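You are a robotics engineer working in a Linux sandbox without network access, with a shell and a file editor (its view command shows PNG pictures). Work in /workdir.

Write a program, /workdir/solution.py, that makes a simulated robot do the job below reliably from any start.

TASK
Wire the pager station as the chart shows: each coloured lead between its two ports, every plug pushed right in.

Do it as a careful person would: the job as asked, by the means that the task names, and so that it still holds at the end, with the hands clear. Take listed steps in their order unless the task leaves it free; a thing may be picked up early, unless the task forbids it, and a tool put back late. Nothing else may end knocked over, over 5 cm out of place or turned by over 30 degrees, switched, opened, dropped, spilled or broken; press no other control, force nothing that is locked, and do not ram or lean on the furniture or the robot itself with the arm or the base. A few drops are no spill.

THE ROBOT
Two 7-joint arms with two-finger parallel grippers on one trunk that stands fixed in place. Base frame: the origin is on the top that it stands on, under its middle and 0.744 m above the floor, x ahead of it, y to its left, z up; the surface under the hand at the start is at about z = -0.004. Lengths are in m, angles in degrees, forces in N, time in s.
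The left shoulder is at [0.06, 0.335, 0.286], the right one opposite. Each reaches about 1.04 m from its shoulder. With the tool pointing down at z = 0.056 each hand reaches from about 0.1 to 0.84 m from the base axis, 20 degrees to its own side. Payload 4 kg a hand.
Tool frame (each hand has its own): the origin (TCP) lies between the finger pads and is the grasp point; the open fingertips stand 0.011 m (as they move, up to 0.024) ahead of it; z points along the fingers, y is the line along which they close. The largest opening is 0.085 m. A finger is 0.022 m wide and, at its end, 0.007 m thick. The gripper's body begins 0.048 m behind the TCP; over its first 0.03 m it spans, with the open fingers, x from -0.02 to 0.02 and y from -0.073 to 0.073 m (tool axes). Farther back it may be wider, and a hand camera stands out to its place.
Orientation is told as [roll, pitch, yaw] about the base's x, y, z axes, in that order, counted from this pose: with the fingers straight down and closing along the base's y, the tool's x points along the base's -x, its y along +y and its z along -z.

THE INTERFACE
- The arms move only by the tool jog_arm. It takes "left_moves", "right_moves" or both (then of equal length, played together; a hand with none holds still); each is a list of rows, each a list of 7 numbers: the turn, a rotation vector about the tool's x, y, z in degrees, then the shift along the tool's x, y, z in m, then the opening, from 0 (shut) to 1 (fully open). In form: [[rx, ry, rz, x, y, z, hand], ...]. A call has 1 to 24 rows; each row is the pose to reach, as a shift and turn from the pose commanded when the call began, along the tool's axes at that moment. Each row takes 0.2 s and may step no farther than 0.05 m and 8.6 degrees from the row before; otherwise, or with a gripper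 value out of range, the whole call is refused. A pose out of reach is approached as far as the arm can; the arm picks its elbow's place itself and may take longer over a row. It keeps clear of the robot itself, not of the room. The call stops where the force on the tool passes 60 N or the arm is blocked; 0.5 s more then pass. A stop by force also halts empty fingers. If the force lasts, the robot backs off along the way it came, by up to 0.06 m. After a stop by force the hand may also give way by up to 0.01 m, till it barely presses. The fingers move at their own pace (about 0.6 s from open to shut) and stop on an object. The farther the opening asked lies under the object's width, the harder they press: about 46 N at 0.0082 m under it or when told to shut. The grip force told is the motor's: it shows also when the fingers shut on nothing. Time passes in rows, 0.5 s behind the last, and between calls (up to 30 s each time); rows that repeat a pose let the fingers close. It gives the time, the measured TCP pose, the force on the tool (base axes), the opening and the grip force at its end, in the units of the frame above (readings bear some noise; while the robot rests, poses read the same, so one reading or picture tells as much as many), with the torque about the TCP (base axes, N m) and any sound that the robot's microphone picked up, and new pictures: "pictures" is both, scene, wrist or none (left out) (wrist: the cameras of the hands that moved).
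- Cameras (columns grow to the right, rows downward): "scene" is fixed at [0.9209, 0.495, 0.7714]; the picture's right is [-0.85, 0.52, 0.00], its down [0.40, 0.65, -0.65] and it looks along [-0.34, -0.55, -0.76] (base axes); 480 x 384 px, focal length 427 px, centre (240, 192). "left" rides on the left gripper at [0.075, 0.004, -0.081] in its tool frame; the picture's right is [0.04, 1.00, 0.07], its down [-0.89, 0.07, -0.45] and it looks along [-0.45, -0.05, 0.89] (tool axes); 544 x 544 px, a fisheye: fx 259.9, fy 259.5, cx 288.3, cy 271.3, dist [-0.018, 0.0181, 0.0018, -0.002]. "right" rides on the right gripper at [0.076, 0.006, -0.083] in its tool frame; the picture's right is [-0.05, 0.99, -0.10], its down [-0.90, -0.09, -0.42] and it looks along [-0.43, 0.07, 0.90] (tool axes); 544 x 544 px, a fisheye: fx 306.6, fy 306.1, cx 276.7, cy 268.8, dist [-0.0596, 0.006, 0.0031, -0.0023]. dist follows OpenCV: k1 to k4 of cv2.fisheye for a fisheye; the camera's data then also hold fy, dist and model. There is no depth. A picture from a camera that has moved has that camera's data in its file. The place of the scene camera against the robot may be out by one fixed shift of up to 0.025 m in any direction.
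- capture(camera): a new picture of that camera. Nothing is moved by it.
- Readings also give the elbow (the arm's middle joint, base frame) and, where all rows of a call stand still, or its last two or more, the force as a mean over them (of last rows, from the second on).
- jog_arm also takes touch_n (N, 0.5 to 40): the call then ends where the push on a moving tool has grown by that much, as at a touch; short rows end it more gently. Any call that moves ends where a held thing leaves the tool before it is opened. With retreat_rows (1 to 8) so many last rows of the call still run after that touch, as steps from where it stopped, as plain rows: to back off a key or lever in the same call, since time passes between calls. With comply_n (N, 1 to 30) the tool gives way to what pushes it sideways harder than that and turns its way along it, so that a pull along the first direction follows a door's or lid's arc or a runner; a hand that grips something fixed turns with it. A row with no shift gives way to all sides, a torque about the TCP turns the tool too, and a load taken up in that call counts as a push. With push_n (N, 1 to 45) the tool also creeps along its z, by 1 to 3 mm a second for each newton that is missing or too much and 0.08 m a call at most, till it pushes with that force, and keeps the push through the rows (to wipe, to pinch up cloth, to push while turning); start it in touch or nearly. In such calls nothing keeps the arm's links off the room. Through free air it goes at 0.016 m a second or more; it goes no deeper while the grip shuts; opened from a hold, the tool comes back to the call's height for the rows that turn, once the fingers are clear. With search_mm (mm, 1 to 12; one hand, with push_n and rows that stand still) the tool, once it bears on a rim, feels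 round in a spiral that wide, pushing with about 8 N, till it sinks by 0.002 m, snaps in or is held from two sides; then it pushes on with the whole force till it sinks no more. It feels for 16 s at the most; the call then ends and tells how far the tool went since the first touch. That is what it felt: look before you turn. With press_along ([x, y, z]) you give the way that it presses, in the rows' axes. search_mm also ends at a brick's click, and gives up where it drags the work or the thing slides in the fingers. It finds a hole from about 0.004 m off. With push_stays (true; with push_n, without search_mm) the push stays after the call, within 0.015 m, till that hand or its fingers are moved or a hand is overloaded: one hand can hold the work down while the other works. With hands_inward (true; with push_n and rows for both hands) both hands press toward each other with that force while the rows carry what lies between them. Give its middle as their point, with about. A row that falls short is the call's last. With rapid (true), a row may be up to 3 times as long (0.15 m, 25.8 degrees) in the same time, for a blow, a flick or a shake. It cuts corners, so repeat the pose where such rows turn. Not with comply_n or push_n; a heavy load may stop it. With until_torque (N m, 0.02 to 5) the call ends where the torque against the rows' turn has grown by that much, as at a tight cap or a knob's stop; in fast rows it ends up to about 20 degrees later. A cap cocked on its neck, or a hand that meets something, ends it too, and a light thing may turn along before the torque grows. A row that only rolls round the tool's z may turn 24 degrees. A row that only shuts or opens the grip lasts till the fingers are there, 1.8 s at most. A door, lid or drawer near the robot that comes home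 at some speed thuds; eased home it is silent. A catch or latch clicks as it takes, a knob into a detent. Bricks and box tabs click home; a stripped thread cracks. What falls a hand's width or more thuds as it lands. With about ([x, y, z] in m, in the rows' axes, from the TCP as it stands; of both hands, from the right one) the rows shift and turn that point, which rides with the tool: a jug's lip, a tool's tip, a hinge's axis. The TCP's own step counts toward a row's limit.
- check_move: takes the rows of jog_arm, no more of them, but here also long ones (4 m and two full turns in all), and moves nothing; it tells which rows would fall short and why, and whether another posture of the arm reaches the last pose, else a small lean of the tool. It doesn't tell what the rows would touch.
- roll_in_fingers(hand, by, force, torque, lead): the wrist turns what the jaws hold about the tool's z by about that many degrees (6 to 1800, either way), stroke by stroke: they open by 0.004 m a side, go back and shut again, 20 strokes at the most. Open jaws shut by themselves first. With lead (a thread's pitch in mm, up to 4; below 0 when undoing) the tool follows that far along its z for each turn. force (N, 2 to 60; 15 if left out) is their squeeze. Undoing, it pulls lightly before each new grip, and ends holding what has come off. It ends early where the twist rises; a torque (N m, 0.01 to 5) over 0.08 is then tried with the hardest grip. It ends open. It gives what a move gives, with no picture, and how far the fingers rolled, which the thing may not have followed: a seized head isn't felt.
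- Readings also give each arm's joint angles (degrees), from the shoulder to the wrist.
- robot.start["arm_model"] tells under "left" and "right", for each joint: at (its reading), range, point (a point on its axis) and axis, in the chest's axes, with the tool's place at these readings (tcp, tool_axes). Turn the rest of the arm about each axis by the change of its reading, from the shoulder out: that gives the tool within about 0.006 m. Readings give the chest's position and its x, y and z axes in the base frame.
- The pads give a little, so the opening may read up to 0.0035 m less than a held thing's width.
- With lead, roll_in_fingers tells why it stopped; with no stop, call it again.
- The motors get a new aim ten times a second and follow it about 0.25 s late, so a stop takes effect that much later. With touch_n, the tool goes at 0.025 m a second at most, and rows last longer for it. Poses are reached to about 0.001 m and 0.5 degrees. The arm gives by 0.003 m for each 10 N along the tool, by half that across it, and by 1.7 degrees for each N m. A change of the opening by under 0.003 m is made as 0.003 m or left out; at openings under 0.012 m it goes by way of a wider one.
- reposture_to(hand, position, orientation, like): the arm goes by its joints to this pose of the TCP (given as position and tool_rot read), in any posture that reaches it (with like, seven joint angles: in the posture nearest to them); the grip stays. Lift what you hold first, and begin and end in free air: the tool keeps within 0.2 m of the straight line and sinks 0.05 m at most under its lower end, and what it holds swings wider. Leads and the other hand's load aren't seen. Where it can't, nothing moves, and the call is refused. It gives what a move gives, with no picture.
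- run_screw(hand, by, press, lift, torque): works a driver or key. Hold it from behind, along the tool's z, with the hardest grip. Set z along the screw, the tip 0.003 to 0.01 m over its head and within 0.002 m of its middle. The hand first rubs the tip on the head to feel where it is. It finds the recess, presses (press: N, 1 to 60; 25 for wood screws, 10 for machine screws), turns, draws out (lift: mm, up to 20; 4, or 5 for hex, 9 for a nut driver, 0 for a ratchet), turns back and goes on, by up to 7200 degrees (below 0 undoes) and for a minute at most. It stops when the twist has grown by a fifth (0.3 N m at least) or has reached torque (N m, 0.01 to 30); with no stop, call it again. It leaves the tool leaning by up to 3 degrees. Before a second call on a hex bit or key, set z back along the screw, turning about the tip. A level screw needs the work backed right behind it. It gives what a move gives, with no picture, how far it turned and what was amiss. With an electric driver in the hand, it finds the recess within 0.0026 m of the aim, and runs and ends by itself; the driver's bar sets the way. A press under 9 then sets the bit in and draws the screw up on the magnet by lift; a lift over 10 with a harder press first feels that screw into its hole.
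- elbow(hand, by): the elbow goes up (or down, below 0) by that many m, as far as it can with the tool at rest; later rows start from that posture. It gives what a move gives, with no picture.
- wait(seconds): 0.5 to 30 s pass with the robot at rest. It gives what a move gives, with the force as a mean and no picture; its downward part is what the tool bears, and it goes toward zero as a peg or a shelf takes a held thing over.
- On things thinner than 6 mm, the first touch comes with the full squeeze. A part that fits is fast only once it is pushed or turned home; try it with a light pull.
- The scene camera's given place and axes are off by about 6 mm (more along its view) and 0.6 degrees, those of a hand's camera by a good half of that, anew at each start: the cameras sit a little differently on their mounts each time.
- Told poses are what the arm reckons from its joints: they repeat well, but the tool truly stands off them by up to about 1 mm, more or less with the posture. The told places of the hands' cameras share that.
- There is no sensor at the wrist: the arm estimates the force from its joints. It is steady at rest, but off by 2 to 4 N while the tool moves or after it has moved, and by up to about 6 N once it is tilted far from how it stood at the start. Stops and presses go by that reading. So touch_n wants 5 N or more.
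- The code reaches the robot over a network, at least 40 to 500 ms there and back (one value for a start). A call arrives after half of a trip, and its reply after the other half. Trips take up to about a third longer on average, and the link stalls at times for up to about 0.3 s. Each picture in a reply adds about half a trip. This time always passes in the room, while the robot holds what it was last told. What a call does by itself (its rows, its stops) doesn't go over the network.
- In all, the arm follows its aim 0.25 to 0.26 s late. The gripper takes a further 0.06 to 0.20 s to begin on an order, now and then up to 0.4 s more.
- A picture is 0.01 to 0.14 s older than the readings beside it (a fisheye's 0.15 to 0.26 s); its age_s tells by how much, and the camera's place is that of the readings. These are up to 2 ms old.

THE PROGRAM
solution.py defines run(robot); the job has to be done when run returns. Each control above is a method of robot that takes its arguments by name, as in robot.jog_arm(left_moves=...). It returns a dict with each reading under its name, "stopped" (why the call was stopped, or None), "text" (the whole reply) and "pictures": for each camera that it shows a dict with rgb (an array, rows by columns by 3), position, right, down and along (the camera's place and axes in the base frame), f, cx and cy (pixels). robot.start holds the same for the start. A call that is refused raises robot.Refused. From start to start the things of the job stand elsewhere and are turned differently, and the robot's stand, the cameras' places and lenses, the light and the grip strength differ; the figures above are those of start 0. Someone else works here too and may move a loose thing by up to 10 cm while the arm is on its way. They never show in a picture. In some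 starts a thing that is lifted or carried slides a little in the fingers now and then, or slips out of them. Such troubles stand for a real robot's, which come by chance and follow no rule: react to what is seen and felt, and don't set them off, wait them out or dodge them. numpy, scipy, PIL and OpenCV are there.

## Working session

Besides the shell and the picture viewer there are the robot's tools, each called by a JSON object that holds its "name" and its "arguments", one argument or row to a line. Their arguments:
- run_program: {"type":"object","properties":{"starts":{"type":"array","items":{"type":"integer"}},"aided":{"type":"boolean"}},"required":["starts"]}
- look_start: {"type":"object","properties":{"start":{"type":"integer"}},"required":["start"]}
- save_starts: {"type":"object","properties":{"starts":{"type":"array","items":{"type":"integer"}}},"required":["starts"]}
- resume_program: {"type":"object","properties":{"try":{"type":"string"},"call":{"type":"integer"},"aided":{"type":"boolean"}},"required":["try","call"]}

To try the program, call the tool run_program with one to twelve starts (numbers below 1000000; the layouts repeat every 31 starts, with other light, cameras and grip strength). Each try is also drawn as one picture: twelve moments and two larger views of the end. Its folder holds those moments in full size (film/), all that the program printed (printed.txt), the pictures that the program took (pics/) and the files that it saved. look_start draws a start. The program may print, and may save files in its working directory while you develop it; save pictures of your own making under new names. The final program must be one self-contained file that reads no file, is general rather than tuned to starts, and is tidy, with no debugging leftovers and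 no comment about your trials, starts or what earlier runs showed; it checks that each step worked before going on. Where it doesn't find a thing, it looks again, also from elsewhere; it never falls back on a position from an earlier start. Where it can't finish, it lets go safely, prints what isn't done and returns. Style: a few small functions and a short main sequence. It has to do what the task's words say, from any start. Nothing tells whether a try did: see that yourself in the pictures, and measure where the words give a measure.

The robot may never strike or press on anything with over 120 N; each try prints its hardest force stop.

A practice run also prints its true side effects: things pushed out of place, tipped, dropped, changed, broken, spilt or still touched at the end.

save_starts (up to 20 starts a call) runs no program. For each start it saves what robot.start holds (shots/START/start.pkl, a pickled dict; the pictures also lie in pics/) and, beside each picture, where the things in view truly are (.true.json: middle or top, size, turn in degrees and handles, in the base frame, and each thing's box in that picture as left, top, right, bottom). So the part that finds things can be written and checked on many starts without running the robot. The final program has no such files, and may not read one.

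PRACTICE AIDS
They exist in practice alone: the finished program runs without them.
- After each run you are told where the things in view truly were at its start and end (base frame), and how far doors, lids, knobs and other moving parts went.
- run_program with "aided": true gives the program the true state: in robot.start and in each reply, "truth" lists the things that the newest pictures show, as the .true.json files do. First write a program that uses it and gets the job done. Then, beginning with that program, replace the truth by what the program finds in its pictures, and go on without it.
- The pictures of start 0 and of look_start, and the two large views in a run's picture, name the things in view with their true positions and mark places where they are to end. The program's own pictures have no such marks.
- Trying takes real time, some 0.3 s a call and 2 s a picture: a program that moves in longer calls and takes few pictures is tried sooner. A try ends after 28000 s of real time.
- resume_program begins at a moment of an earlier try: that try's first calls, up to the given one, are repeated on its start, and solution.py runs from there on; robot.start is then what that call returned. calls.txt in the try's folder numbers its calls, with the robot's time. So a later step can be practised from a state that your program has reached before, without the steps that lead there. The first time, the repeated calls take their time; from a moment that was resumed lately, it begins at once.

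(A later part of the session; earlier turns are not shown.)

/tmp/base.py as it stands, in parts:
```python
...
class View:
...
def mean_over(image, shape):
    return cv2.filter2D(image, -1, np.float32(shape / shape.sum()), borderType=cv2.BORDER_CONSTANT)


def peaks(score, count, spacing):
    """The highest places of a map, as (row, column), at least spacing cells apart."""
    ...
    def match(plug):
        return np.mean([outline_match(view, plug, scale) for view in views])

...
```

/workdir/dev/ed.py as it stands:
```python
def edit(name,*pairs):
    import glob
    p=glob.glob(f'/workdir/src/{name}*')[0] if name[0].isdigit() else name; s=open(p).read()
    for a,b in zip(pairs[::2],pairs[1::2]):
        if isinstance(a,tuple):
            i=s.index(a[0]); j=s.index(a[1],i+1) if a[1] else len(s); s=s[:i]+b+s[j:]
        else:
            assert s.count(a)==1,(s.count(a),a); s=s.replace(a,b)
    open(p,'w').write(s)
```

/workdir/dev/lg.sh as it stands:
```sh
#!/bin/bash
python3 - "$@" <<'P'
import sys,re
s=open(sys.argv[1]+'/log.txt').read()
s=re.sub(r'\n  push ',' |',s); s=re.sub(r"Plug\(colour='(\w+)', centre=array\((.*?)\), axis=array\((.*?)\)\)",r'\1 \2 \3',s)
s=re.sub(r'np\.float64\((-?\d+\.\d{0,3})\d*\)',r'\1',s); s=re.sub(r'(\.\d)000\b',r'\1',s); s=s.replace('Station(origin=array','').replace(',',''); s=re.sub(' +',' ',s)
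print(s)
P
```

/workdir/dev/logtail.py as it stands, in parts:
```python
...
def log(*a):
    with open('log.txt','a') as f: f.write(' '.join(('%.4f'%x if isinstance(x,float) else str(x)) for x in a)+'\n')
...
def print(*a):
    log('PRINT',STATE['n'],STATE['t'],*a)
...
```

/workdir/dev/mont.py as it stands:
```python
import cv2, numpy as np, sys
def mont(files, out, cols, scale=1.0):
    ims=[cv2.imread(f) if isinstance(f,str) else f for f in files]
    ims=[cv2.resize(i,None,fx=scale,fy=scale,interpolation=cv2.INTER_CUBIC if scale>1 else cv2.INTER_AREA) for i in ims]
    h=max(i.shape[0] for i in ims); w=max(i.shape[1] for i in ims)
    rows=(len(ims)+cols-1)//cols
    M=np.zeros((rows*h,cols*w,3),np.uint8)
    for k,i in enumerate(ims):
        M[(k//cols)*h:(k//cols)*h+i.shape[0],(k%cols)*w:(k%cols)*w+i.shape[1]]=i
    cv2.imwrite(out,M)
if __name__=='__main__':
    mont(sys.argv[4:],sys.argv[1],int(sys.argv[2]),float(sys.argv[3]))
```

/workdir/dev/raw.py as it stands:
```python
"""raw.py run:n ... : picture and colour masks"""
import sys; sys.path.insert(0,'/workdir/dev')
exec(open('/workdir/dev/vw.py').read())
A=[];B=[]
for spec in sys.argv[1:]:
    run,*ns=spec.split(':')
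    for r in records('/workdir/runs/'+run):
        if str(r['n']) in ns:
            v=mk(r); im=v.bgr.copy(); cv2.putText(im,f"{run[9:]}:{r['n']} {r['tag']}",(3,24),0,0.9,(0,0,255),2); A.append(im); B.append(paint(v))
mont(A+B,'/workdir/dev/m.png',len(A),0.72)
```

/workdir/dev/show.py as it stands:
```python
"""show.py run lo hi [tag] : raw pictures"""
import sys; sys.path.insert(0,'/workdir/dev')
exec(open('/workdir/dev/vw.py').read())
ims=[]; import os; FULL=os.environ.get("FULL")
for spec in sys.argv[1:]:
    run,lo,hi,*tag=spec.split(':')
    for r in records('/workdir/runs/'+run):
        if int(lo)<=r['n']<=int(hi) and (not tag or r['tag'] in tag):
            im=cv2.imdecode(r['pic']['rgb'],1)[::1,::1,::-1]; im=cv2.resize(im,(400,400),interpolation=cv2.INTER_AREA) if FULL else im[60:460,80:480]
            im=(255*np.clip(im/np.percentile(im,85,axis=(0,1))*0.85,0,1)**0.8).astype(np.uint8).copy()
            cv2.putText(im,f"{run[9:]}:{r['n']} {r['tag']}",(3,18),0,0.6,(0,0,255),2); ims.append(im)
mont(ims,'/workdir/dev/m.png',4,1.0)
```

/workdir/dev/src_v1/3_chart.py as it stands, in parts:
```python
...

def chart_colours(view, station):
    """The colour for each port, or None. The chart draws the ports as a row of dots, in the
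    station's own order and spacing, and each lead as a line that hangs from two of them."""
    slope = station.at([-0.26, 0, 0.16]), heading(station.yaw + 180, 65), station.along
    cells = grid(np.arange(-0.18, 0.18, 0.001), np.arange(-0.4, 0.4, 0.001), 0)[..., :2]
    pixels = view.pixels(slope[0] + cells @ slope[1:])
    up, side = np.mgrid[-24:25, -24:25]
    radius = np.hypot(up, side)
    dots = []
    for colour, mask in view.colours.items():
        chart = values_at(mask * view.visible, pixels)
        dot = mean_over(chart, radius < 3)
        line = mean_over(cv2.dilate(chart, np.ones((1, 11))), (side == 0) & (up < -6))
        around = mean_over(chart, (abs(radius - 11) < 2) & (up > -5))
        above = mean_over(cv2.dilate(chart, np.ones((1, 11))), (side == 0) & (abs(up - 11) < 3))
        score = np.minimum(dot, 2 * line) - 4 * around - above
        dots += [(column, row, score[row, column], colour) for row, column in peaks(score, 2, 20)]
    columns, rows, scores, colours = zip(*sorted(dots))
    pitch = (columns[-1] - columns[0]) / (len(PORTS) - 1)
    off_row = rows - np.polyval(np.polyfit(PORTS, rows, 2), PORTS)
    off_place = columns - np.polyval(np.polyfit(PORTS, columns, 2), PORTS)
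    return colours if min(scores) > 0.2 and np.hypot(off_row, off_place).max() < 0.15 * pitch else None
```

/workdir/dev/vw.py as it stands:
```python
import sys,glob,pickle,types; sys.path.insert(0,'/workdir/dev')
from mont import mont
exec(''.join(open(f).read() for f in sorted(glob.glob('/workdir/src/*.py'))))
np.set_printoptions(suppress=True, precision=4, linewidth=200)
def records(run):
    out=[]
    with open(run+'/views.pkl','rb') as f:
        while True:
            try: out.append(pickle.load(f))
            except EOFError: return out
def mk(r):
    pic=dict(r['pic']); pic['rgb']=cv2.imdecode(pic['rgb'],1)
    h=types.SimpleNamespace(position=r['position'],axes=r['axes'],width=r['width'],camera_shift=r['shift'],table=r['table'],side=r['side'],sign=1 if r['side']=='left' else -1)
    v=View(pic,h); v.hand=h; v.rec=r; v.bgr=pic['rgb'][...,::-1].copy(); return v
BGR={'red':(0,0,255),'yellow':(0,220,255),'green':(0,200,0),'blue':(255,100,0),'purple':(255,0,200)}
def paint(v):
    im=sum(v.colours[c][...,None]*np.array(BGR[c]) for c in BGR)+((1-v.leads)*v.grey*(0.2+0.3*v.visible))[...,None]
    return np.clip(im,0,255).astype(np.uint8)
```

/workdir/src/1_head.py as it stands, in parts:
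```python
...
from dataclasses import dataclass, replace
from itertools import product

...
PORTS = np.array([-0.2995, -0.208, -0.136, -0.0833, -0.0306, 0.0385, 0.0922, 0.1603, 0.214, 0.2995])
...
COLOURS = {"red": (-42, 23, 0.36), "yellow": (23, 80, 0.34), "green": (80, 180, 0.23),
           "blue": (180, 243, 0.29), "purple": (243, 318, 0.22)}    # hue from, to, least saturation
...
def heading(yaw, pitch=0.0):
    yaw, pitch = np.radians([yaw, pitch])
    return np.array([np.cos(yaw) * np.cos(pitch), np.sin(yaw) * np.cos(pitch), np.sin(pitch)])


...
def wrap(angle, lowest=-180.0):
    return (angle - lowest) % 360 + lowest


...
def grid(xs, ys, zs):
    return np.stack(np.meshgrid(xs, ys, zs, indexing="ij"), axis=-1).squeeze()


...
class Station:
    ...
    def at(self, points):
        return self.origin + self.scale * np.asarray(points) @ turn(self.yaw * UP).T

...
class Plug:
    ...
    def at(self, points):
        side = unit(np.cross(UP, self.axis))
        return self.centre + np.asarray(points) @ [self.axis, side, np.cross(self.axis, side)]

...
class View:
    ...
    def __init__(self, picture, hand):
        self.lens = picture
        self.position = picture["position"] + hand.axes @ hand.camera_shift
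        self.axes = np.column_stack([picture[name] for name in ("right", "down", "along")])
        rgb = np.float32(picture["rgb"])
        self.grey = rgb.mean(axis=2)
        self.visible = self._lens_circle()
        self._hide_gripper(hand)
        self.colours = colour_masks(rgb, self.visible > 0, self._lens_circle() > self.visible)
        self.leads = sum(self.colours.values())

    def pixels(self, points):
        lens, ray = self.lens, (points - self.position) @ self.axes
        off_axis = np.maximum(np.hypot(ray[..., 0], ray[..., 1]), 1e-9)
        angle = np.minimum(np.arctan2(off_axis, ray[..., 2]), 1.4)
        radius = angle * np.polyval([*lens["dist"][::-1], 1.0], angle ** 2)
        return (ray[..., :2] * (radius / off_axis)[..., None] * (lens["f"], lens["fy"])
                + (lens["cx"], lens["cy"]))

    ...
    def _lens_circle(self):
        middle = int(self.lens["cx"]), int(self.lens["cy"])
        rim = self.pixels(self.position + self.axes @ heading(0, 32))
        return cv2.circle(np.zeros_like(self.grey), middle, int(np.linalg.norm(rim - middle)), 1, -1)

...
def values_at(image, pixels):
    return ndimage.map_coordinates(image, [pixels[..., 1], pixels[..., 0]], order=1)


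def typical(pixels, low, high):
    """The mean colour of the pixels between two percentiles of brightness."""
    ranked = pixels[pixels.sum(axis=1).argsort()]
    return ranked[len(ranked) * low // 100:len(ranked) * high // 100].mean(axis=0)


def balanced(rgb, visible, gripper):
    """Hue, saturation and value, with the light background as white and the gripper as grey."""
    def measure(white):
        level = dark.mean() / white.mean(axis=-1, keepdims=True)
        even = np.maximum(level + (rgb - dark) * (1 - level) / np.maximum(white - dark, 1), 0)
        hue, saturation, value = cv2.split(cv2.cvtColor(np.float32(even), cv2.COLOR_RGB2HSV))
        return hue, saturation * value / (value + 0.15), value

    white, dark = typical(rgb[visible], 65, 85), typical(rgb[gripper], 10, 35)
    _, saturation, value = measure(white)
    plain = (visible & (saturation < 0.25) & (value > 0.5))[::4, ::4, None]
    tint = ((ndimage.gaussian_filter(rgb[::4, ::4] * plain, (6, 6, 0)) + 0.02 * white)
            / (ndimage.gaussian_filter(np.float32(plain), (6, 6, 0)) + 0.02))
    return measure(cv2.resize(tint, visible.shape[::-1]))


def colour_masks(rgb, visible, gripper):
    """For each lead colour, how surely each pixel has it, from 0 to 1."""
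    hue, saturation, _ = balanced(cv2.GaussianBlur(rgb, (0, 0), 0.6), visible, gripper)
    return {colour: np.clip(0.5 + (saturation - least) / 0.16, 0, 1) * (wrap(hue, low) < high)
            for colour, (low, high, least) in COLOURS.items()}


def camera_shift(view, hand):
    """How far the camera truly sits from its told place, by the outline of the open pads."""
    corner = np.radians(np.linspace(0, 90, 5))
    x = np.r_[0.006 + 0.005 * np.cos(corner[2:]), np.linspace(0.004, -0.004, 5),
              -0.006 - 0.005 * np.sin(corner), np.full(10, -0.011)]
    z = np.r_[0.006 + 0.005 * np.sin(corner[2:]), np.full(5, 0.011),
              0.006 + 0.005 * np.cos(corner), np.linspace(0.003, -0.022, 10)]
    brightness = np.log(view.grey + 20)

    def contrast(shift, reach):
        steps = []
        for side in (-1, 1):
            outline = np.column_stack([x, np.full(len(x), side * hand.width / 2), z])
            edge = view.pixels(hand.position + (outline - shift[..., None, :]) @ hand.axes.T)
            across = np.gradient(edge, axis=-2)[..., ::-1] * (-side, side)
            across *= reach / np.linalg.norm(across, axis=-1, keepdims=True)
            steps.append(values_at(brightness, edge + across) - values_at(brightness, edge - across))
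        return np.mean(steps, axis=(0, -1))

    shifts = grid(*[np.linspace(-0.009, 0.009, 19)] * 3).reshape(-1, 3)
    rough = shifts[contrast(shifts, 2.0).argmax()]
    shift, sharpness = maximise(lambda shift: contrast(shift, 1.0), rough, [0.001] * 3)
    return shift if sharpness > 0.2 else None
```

View /workdir/dev/m.png

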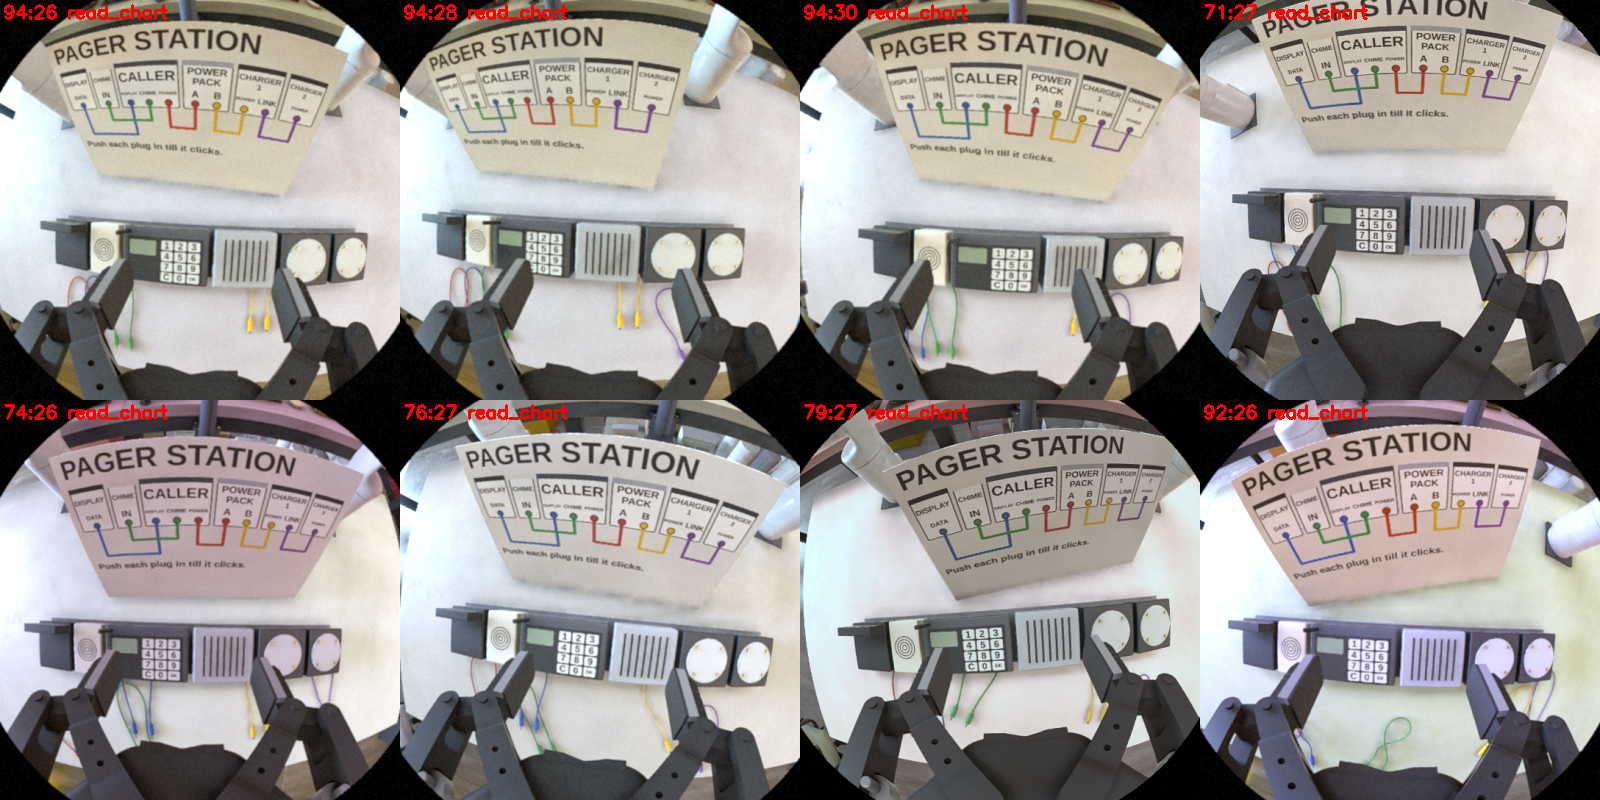

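```bash
cd /workdir && python3 - <<'E'
import re,glob,numpy as np
np.set_printoptions(suppress=True,linewidth=200)
for run in sorted(glob.glob('runs/024*')):
    J={'l':[],'r':[]}; S={'l':[],'r':[]}
    for l in open(run+'/moves.txt'):
        m=re.match(r'(\d+) t=\S+ (\w) n=\d+ \[(.*?)\].*?J=\[(.*?)\]',l)
        j=np.array(m[4].split(),int); p=np.array(m[3].split(),float); J[m[2]].append(j)
        if 'pictures' in l and 0.27<p[2]<0.312 and p[0]>0.46: S[m[2]].append(j)
    for s in 'lr': print(run[-2:],s,np.min(J[s],0),np.max(J[s],0),S[s][2],S[s][-1])
E
python3 dev/raw.py 024_start94:26 024_start86:27
```

```text
71 l [ -16   14  -72   26  -21   29 -149] [ 23  75   9 104  50 116 136] [ -1  39 -29  57  18  84  -7] [  7  36 -11  59   6  82   0]
71 r [-29  14 -46  42 -39  19 -57] [ 44  69  16 124  44 108 162] [ 24  19  12  85  -2  72 -28] [ 19  18   4  87   1  72 -31]
74 l [-28  14 -64  42 -22  27 -35] [ 23  72   1 117  60 104 167] [ 12  26  -2  77   2  73 -16] [ 14  25  -8  78   6  74 -31]
74 r [ -20   15  -63   20  -16   26 -150] [ 35  76   8 112  56 105 165] [  3  30 -21  72  12  76 -22] [  5  34 -26  66  16  79 -21]
76 l [-27  14 -42  42 -32  25 -39] [ 35  68   6 118  39 106 149] [ 15  26   5  74  -1  76 -18] [ 13  24   2  76   1  76 -20]
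76 r [ -24   16  -59   41  -21   36 -168] [ 32  73  14 102  48  88 175] [ -2  38 -30  59  19  84 -16] [  2  36 -22  59  14  83 -12]
79 l [ -14   14  -45   44  -36   26 -161] [ 38  68  38 118  35  93 175] [ 17  26   2  75   0  76 -20] [ 15  26   0  74   1  76 -20]
79 r [ -22   17  -58   31  -14   29 -133] [ 35  75   5 109  50 108 159] [ 5 30 -8 69  5 78 -8] [ -8  32 -30  67  16  80 -16]
81 l [-28  15 -63  42 -16  23 -56] [ 33  74 -11 120  59 105 165] [ -1  26 -13  74   7  76 -12] [  9  26 -15  78   8  75 -27]
81 r [-21  20 -57  42 -15  20 -47] [ 34  71  -5 117  47 105 175] [  3  26  -6  74   3  76 -10] [ -4  26 -19  78   9  74 -12]
86 l [ -21   14  -69   36  -20   29 -148] [ 46  68   6 100  44 101 176] [ 23  28   2  71   1  78 -26] [ -1  35 -44  69  26  82 -43]
86 r [ 133  -82   78   43   11   52 -176] [176 -27 169 103  95 113 154] [157 -32 137  74  22  78 -14] [144 -56  83  74  61 101 -41]
87 l [-40  15 -70  39 -15  24 -49] [ 17  75  -8 119  57 106 175] [ -3  25 -12  81   7  72 -19] [ -3  24 -10  81   6  72 -18]
87 r [-13  15 -53  24 -16   6 -88] [ 44  74   7  98  47  87 176] [ 21  40  -2  53   2  83 -13] [ 17  40  -7  53   5  83 -13]
88 l [ -6  14 -40  31 -24  17 -82] [ 40  70  19 110  38 110 168] [26 34 10 64 -5 78 -9] [ 20  32   1  66   0  77 -14]
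88 r [-41  19 -62  29 -23   2 -85] [ 28  70  17 120  56 114 167] [  2  23  -7  82   4  71 -17] [-10  26 -26  81  13  72 -23]
90 l [ -27   14  -48   30  -35   20 -148] [ 36  69  36 118  33 103 137] [ 5 24 -1 77  1 75 -6] [ -4  24 -15  79   7  73 -12]
90 r [ -25   14  -52   32  -23   27 -114] [ 44  73  24 113  49 100 163] [ 24  27   8  73  -2  77 -17] [  8  29 -20  72  12  77 -27]
92 l [ -29   14  -50   41  -50   23 -162] [ 45  59  40 126  42 111 165] [ 14  22  -2  83   2  72 -28] [ 28  22  20  86  -6  70 -21]
92 r [-16  22 -50  42 -16  35 -38] [ 37  72  -4 102  54 110 173] [11 35 -5 62  3 79 -3] [  4  35 -17  64  10  78  -8]
94 l [  4  22 -49  48  -4  60 -14] [ 24  62   8  80  13 108 141] [12 29 -1 72  1 76 -8] [15 28  7 72 -3 76 -5]
94 r [-21  15 -29  58   6  56 -36] [ 12  59 -18  99  18  77  -8] [  2  27 -22  77  12  74 -28] [ -1  28 -27  76  14  76 -30]
95 l [-28  14 -53  41 -27  26 -30] [ 28  71   3 118  51 104 175] [ 5 25 -1 75  1 76 -7] [ -1  24  -9  76   4  77 -10]
95 r [-19  15 -60  30   2  26 -62] [ 40  75 -10 111  62 102 153] [ 11  30 -14  67   9  80 -23] [ -2  33 -38  68  22  82 -32]
```

View /workdir/dev/m.png

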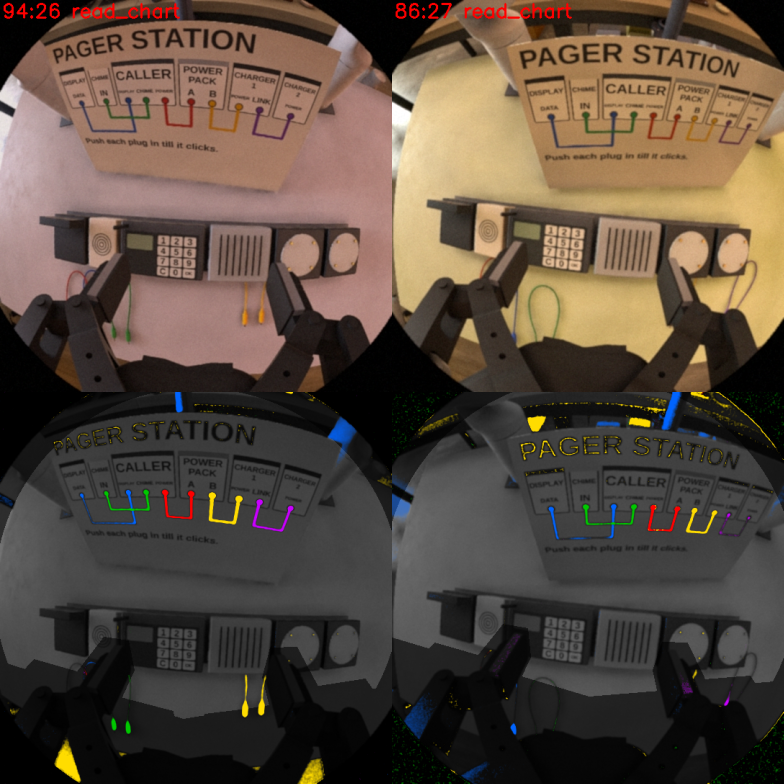

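```bash
cd /workdir/dev && python3 - <<'E'
from ed import edit
edit('1',
'''        self.colours = colour_masks(rgb, self.visible > 0, self._lens_circle() > self.visible)
''','''        self.hue, self.saturation = balanced(rgb, self.visible > 0, self._lens_circle() > self.visible)
        self.colours = {colour: self.mask(colour) for colour in COLOURS}
''',
'''    def pixels(self, points):
''','''    def mask(self, colour, boost=1.0):
        """How surely each pixel has this colour, from 0 to 1."""
        low, high, least = COLOURS[colour]
        return np.clip(0.5 + (boost * self.saturation - least) / 0.16, 0, 1) * (wrap(self.hue, low) < high)

    def pixels(self, points):
''',
('def colour_masks','def camera_shift'),'',
'"""Hue, saturation and value, with','"""Hue and saturation, with',
'''    white, dark = typical(''','''    rgb = cv2.GaussianBlur(rgb, (0, 0), 0.6)
    white, dark = typical(''',
'return measure(cv2.resize(tint, visible.shape[::-1]))','return measure(cv2.resize(tint, visible.shape[::-1]))[:2]',
'from itertools import product','from itertools import combinations, product')
edit('3',('def chart_colours',None),
'''def chart_dots(chart):
    """The likeliest dots in a map of one colour from which a line hangs, as (column, row, score)."""
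    up, side = np.mgrid[-24:25, -24:25]
    radius = np.hypot(up, side)
    widened = cv2.dilate(chart, np.ones((1, 11)))
    dot = mean_over(chart, radius < 3)
    line = mean_over(widened, (side == 0) & (up < -6))
    around = mean_over(chart, (abs(radius - 12) < 2) & (up > -5))
    above = mean_over(widened, (side == 0) & (abs(up - 13) < 3))
    score = np.minimum(dot, 2 * line) - 4 * around - above
    return [(column, row, score[row, column]) for row, column in peaks(score, 3, 20)]


def chart_colours(view, station):
    """The colour for each port, or None. The chart draws the ports as a row of dots, in the
    station's own order and spacing, and each lead as a line that hangs from two of them."""
    slope = station.at([-0.26, 0, 0.16]), heading(station.yaw + 180, 65), station.along
    cells = grid(np.arange(-0.18, 0.13, 0.001), np.arange(-0.4, 0.4, 0.001), 0)[..., :2]
    pixels = view.pixels(slope[0] + cells @ slope[1:])
    for boost in (1.3, 1.0, 1.7):
        dots = [[(*dot, colour) for dot in chart_dots(values_at(view.mask(colour, boost), pixels)) if dot[2] > 0.3]
                for colour in COLOURS]
        for pairs in product(*[combinations(same, 2) for same in dots]):
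            columns, rows, _, colours = zip(*sorted(sum(pairs, ())))
            misses = [places - np.polyval(np.polyfit(PORTS, places, 2), PORTS) for places in (columns, rows)]
            if np.hypot(*misses).max() < 0.017 * (columns[-1] - columns[0]):
                log('chart', boost, min(_), np.hypot(*misses).max() / (columns[-1] - columns[0]), min(rows), max(rows))
                return colours
    return None


''')
E
cd ..; cat > dev/chart.py <<'E'
import sys; sys.path.insert(0,'/workdir/dev')
exec(open('/workdir/dev/vw.py').read())
import re
from multiprocessing import Pool
def one(run):
    global log
    R=[r for r in records(run) if r['tag']=='read_chart'][:3]; out=[]
    m=re.search(r'survey.*?array\(\[(.*?)\]\), yaw=(?:np.float64\()?([-\d.]+).*?scale=(?:np.float64\()?([-\d.]+)',open(run+'/log.txt').read())
    st=Station(np.array([float(x) for x in m[1].split(',')]),float(m[2]),float(m[3]))
    for r in R:
        L=[]; log=lambda *a: L.extend(a[1:])
        c=chart_colours(mk(r),st); out.append((c and ''.join(x[0] for x in c),np.round(L,3).tolist()))
    return run[-11:],out
for o in Pool(8).map(one,sum([sorted(glob.glob('/workdir/runs/'+a)) for a in sys.argv[1:]],[])): print(*o)
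E
python3 dev/chart.py '017*' '024*'
```

```text
017_start36 [('bgbgrryypp', [1.3, 1.0, 0.004, 145.0, 159.0])]
017_start43 [('bgbgrryypp', [1.3, 0.945, 0.005, 188.0, 197.0])]
017_start48 [('bgbgrryypp', [1.3, 0.86, 0.004, 147.0, 201.0])]
017_start51 [('bgbgrryypp', [1.3, 0.969, 0.005, 176.0, 189.0]), ('bgbgrryypp', [1.0, 0.661, 0.016, 161.0, 183.0]), (None, [])]
017_start53 [('bgbgrryypp', [1.3, 0.955, 0.005, 158.0, 202.0])]
017_start56 [('bgbgrryypp', [1.3, 0.972, 0.005, 186.0, 203.0])]
017_start57 [('bgbgrryypp', [1.3, 0.95, 0.005, 168.0, 236.0])]
017_start61 [('bgbgrryypp', [1.3, 0.984, 0.004, 172.0, 233.0])]
024_start71 [('bgbgrryypp', [1.3, 0.847, 0.01, 217.0, 226.0])]
024_start74 [('bgbgrryypp', [1.3, 1.0, 0.003, 189.0, 206.0])]
024_start76 [('bgbgrryypp', [1.3, 0.996, 0.004, 164.0, 189.0])]
024_start79 [('bgbgrryypp', [1.3, 0.921, 0.006, 152.0, 208.0])]
024_start81 [('bgbgrryypp', [1.3, 0.997, 0.003, 187.0, 204.0])]
024_start86 [('bgbgrryypp', [1.3, 0.66, 0.004, 172.0, 214.0]), ('bgbgrryypp', [1.7, 0.487, 0.004, 171.0, 211.0]), ('bgbgrryypp', [1.3, 0.91, 0.004, 173.0, 214.0])]
024_start87 [('bgbgrryypp', [1.3, 0.852, 0.006, 193.0, 212.0])]
024_start88 [('bgbgrryypp', [1.3, 0.967, 0.007, 173.0, 244.0])]
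024_start90 [('bgbgrryypp', [1.3, 0.999, 0.003, 170.0, 194.0])]
024_start92 [('bgbgrryypp', [1.3, 0.832, 0.01, 168.0, 239.0])]
024_start94 [('bgbgrryypp', [1.3, 0.981, 0.003, 208.0, 234.0]), ('bgbgrryypp', [1.3, 0.633, 0.005, 208.0, 234.0]), ('bgbgrryypp', [1.3, 0.997, 0.005, 208.0, 234.0])]
024_start95 [('bgbgrryypp', [1.3, 0.838, 0.004, 161.0, 204.0])]
```

```bash
cd /workdir && sed -i 's/np.arange(-0.18, 0.13, 0.001)/np.arange(-0.15, 0.16, 0.001)/' src/3_chart.py; python3 dev/show.py 024_start74:180:187:examine 024_start88:226:233:examine 024_start90:177:184:examine 024_start76:187:194:examine; dev/lg.sh runs/024_start79 | head -32 | cut -c1-150
```

```text
survey n 10 t 21.8 ([ 0.4931 -0.0295 0. ]) yaw=4.572 scale=0.994) []
calib left [2.2122 1.8957 0.155 ] -0.0056
calib right [ 1.7822 -3.3483 -5.7937] -0.0057
survey n 32 t 73.4 ([ 0.4929 -0.0287 -0.0057]) yaw=4.933 scale=1.031) []
filled [0.0 0.0 0.0 0.0 0.0 0.0 0.0 0.0 0.0 0.0]
waiting [4 5 6 7]
==== choose (green [ 0.6265 -0.169 0.0002] [ 0.9397 -0.342 0. ] 1) cpu 2.2
fit green [ 0.6254 -0.1703 -0.0001] [ 0.9252 -0.3762 -0.0487] 0.8218
clutter [0.0 0.0]
grasp -0.0030 green [-0.0021 -0. 0.0198] [-1. -0. 0.0087] 0.0115 [ 0.4 -0.5 0.5]
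caught [ 0.1118 -0.1435 0.0575] [-3.7 0.4 -1.7]
PRINT 41 98.2 Looking again: a lead is caught and the station cannot be tipped yet.
put down [ 0.112 -0.118 0. ]
survey n 51 t 117.7 ([ 0.4928 -0.0285 -0.0057]) yaw=4.958 scale=1.032) []
filled [0.0 0.0 0.0 0.0 0.0 0.0 0.0 0.0 0.0 0.0]
waiting [4 5 6 7]
==== choose (green [ 0.6415 -0.1312 0.0002] [ 0.9397 -0.342 0. ] 3) cpu 1.8
fit green [ 0.6405 -0.1329 -0.0006] [ 0.9272 -0.3737 -0.0251] 0.8048
clutter [0.0 0.0]
grasp -0.0030 green [-0.0025 0. 0.019 ] [-1. 0. -0.0017] 0.0115 [ 0.3 -0.8 -0.4]
caught [ 0.1306 -0.1105 0.0731] [-3.2 -1.2 -0.5]
PRINT 60 140.7 Looking again: a lead is caught and the station cannot be tipped yet.
put down [ 0.13 -0.11 0. ]
survey n 72 t 160.7 ([ 0.4923 -0.029 -0.0057]) yaw=4.796 scale=1.031) []
filled [0.0 0.0 0.0 0.0 0.0 0.0 0.0 0.0 0.0 0.0]
waiting [1 3 4 5 6 7]
==== choose (purple [0.7247 0.2218 0.0002] [ 0.9397 -0.342 0. ] 8) cpu 2.1
fit purple [ 0.7268 0.2204 -0.0024] [ 0.9424 -0.3338 -0.0192] 0.7818
clutter [0.0 0.0]
grasp -0.0030 purple [-0.0029 -0. 0.019 ] [-1. -0. -0.0017] 0.0108 [-0. 0.1 -0.6]
spot [0.21 0.268 0. ]
slide -1.4022 0.7537
```

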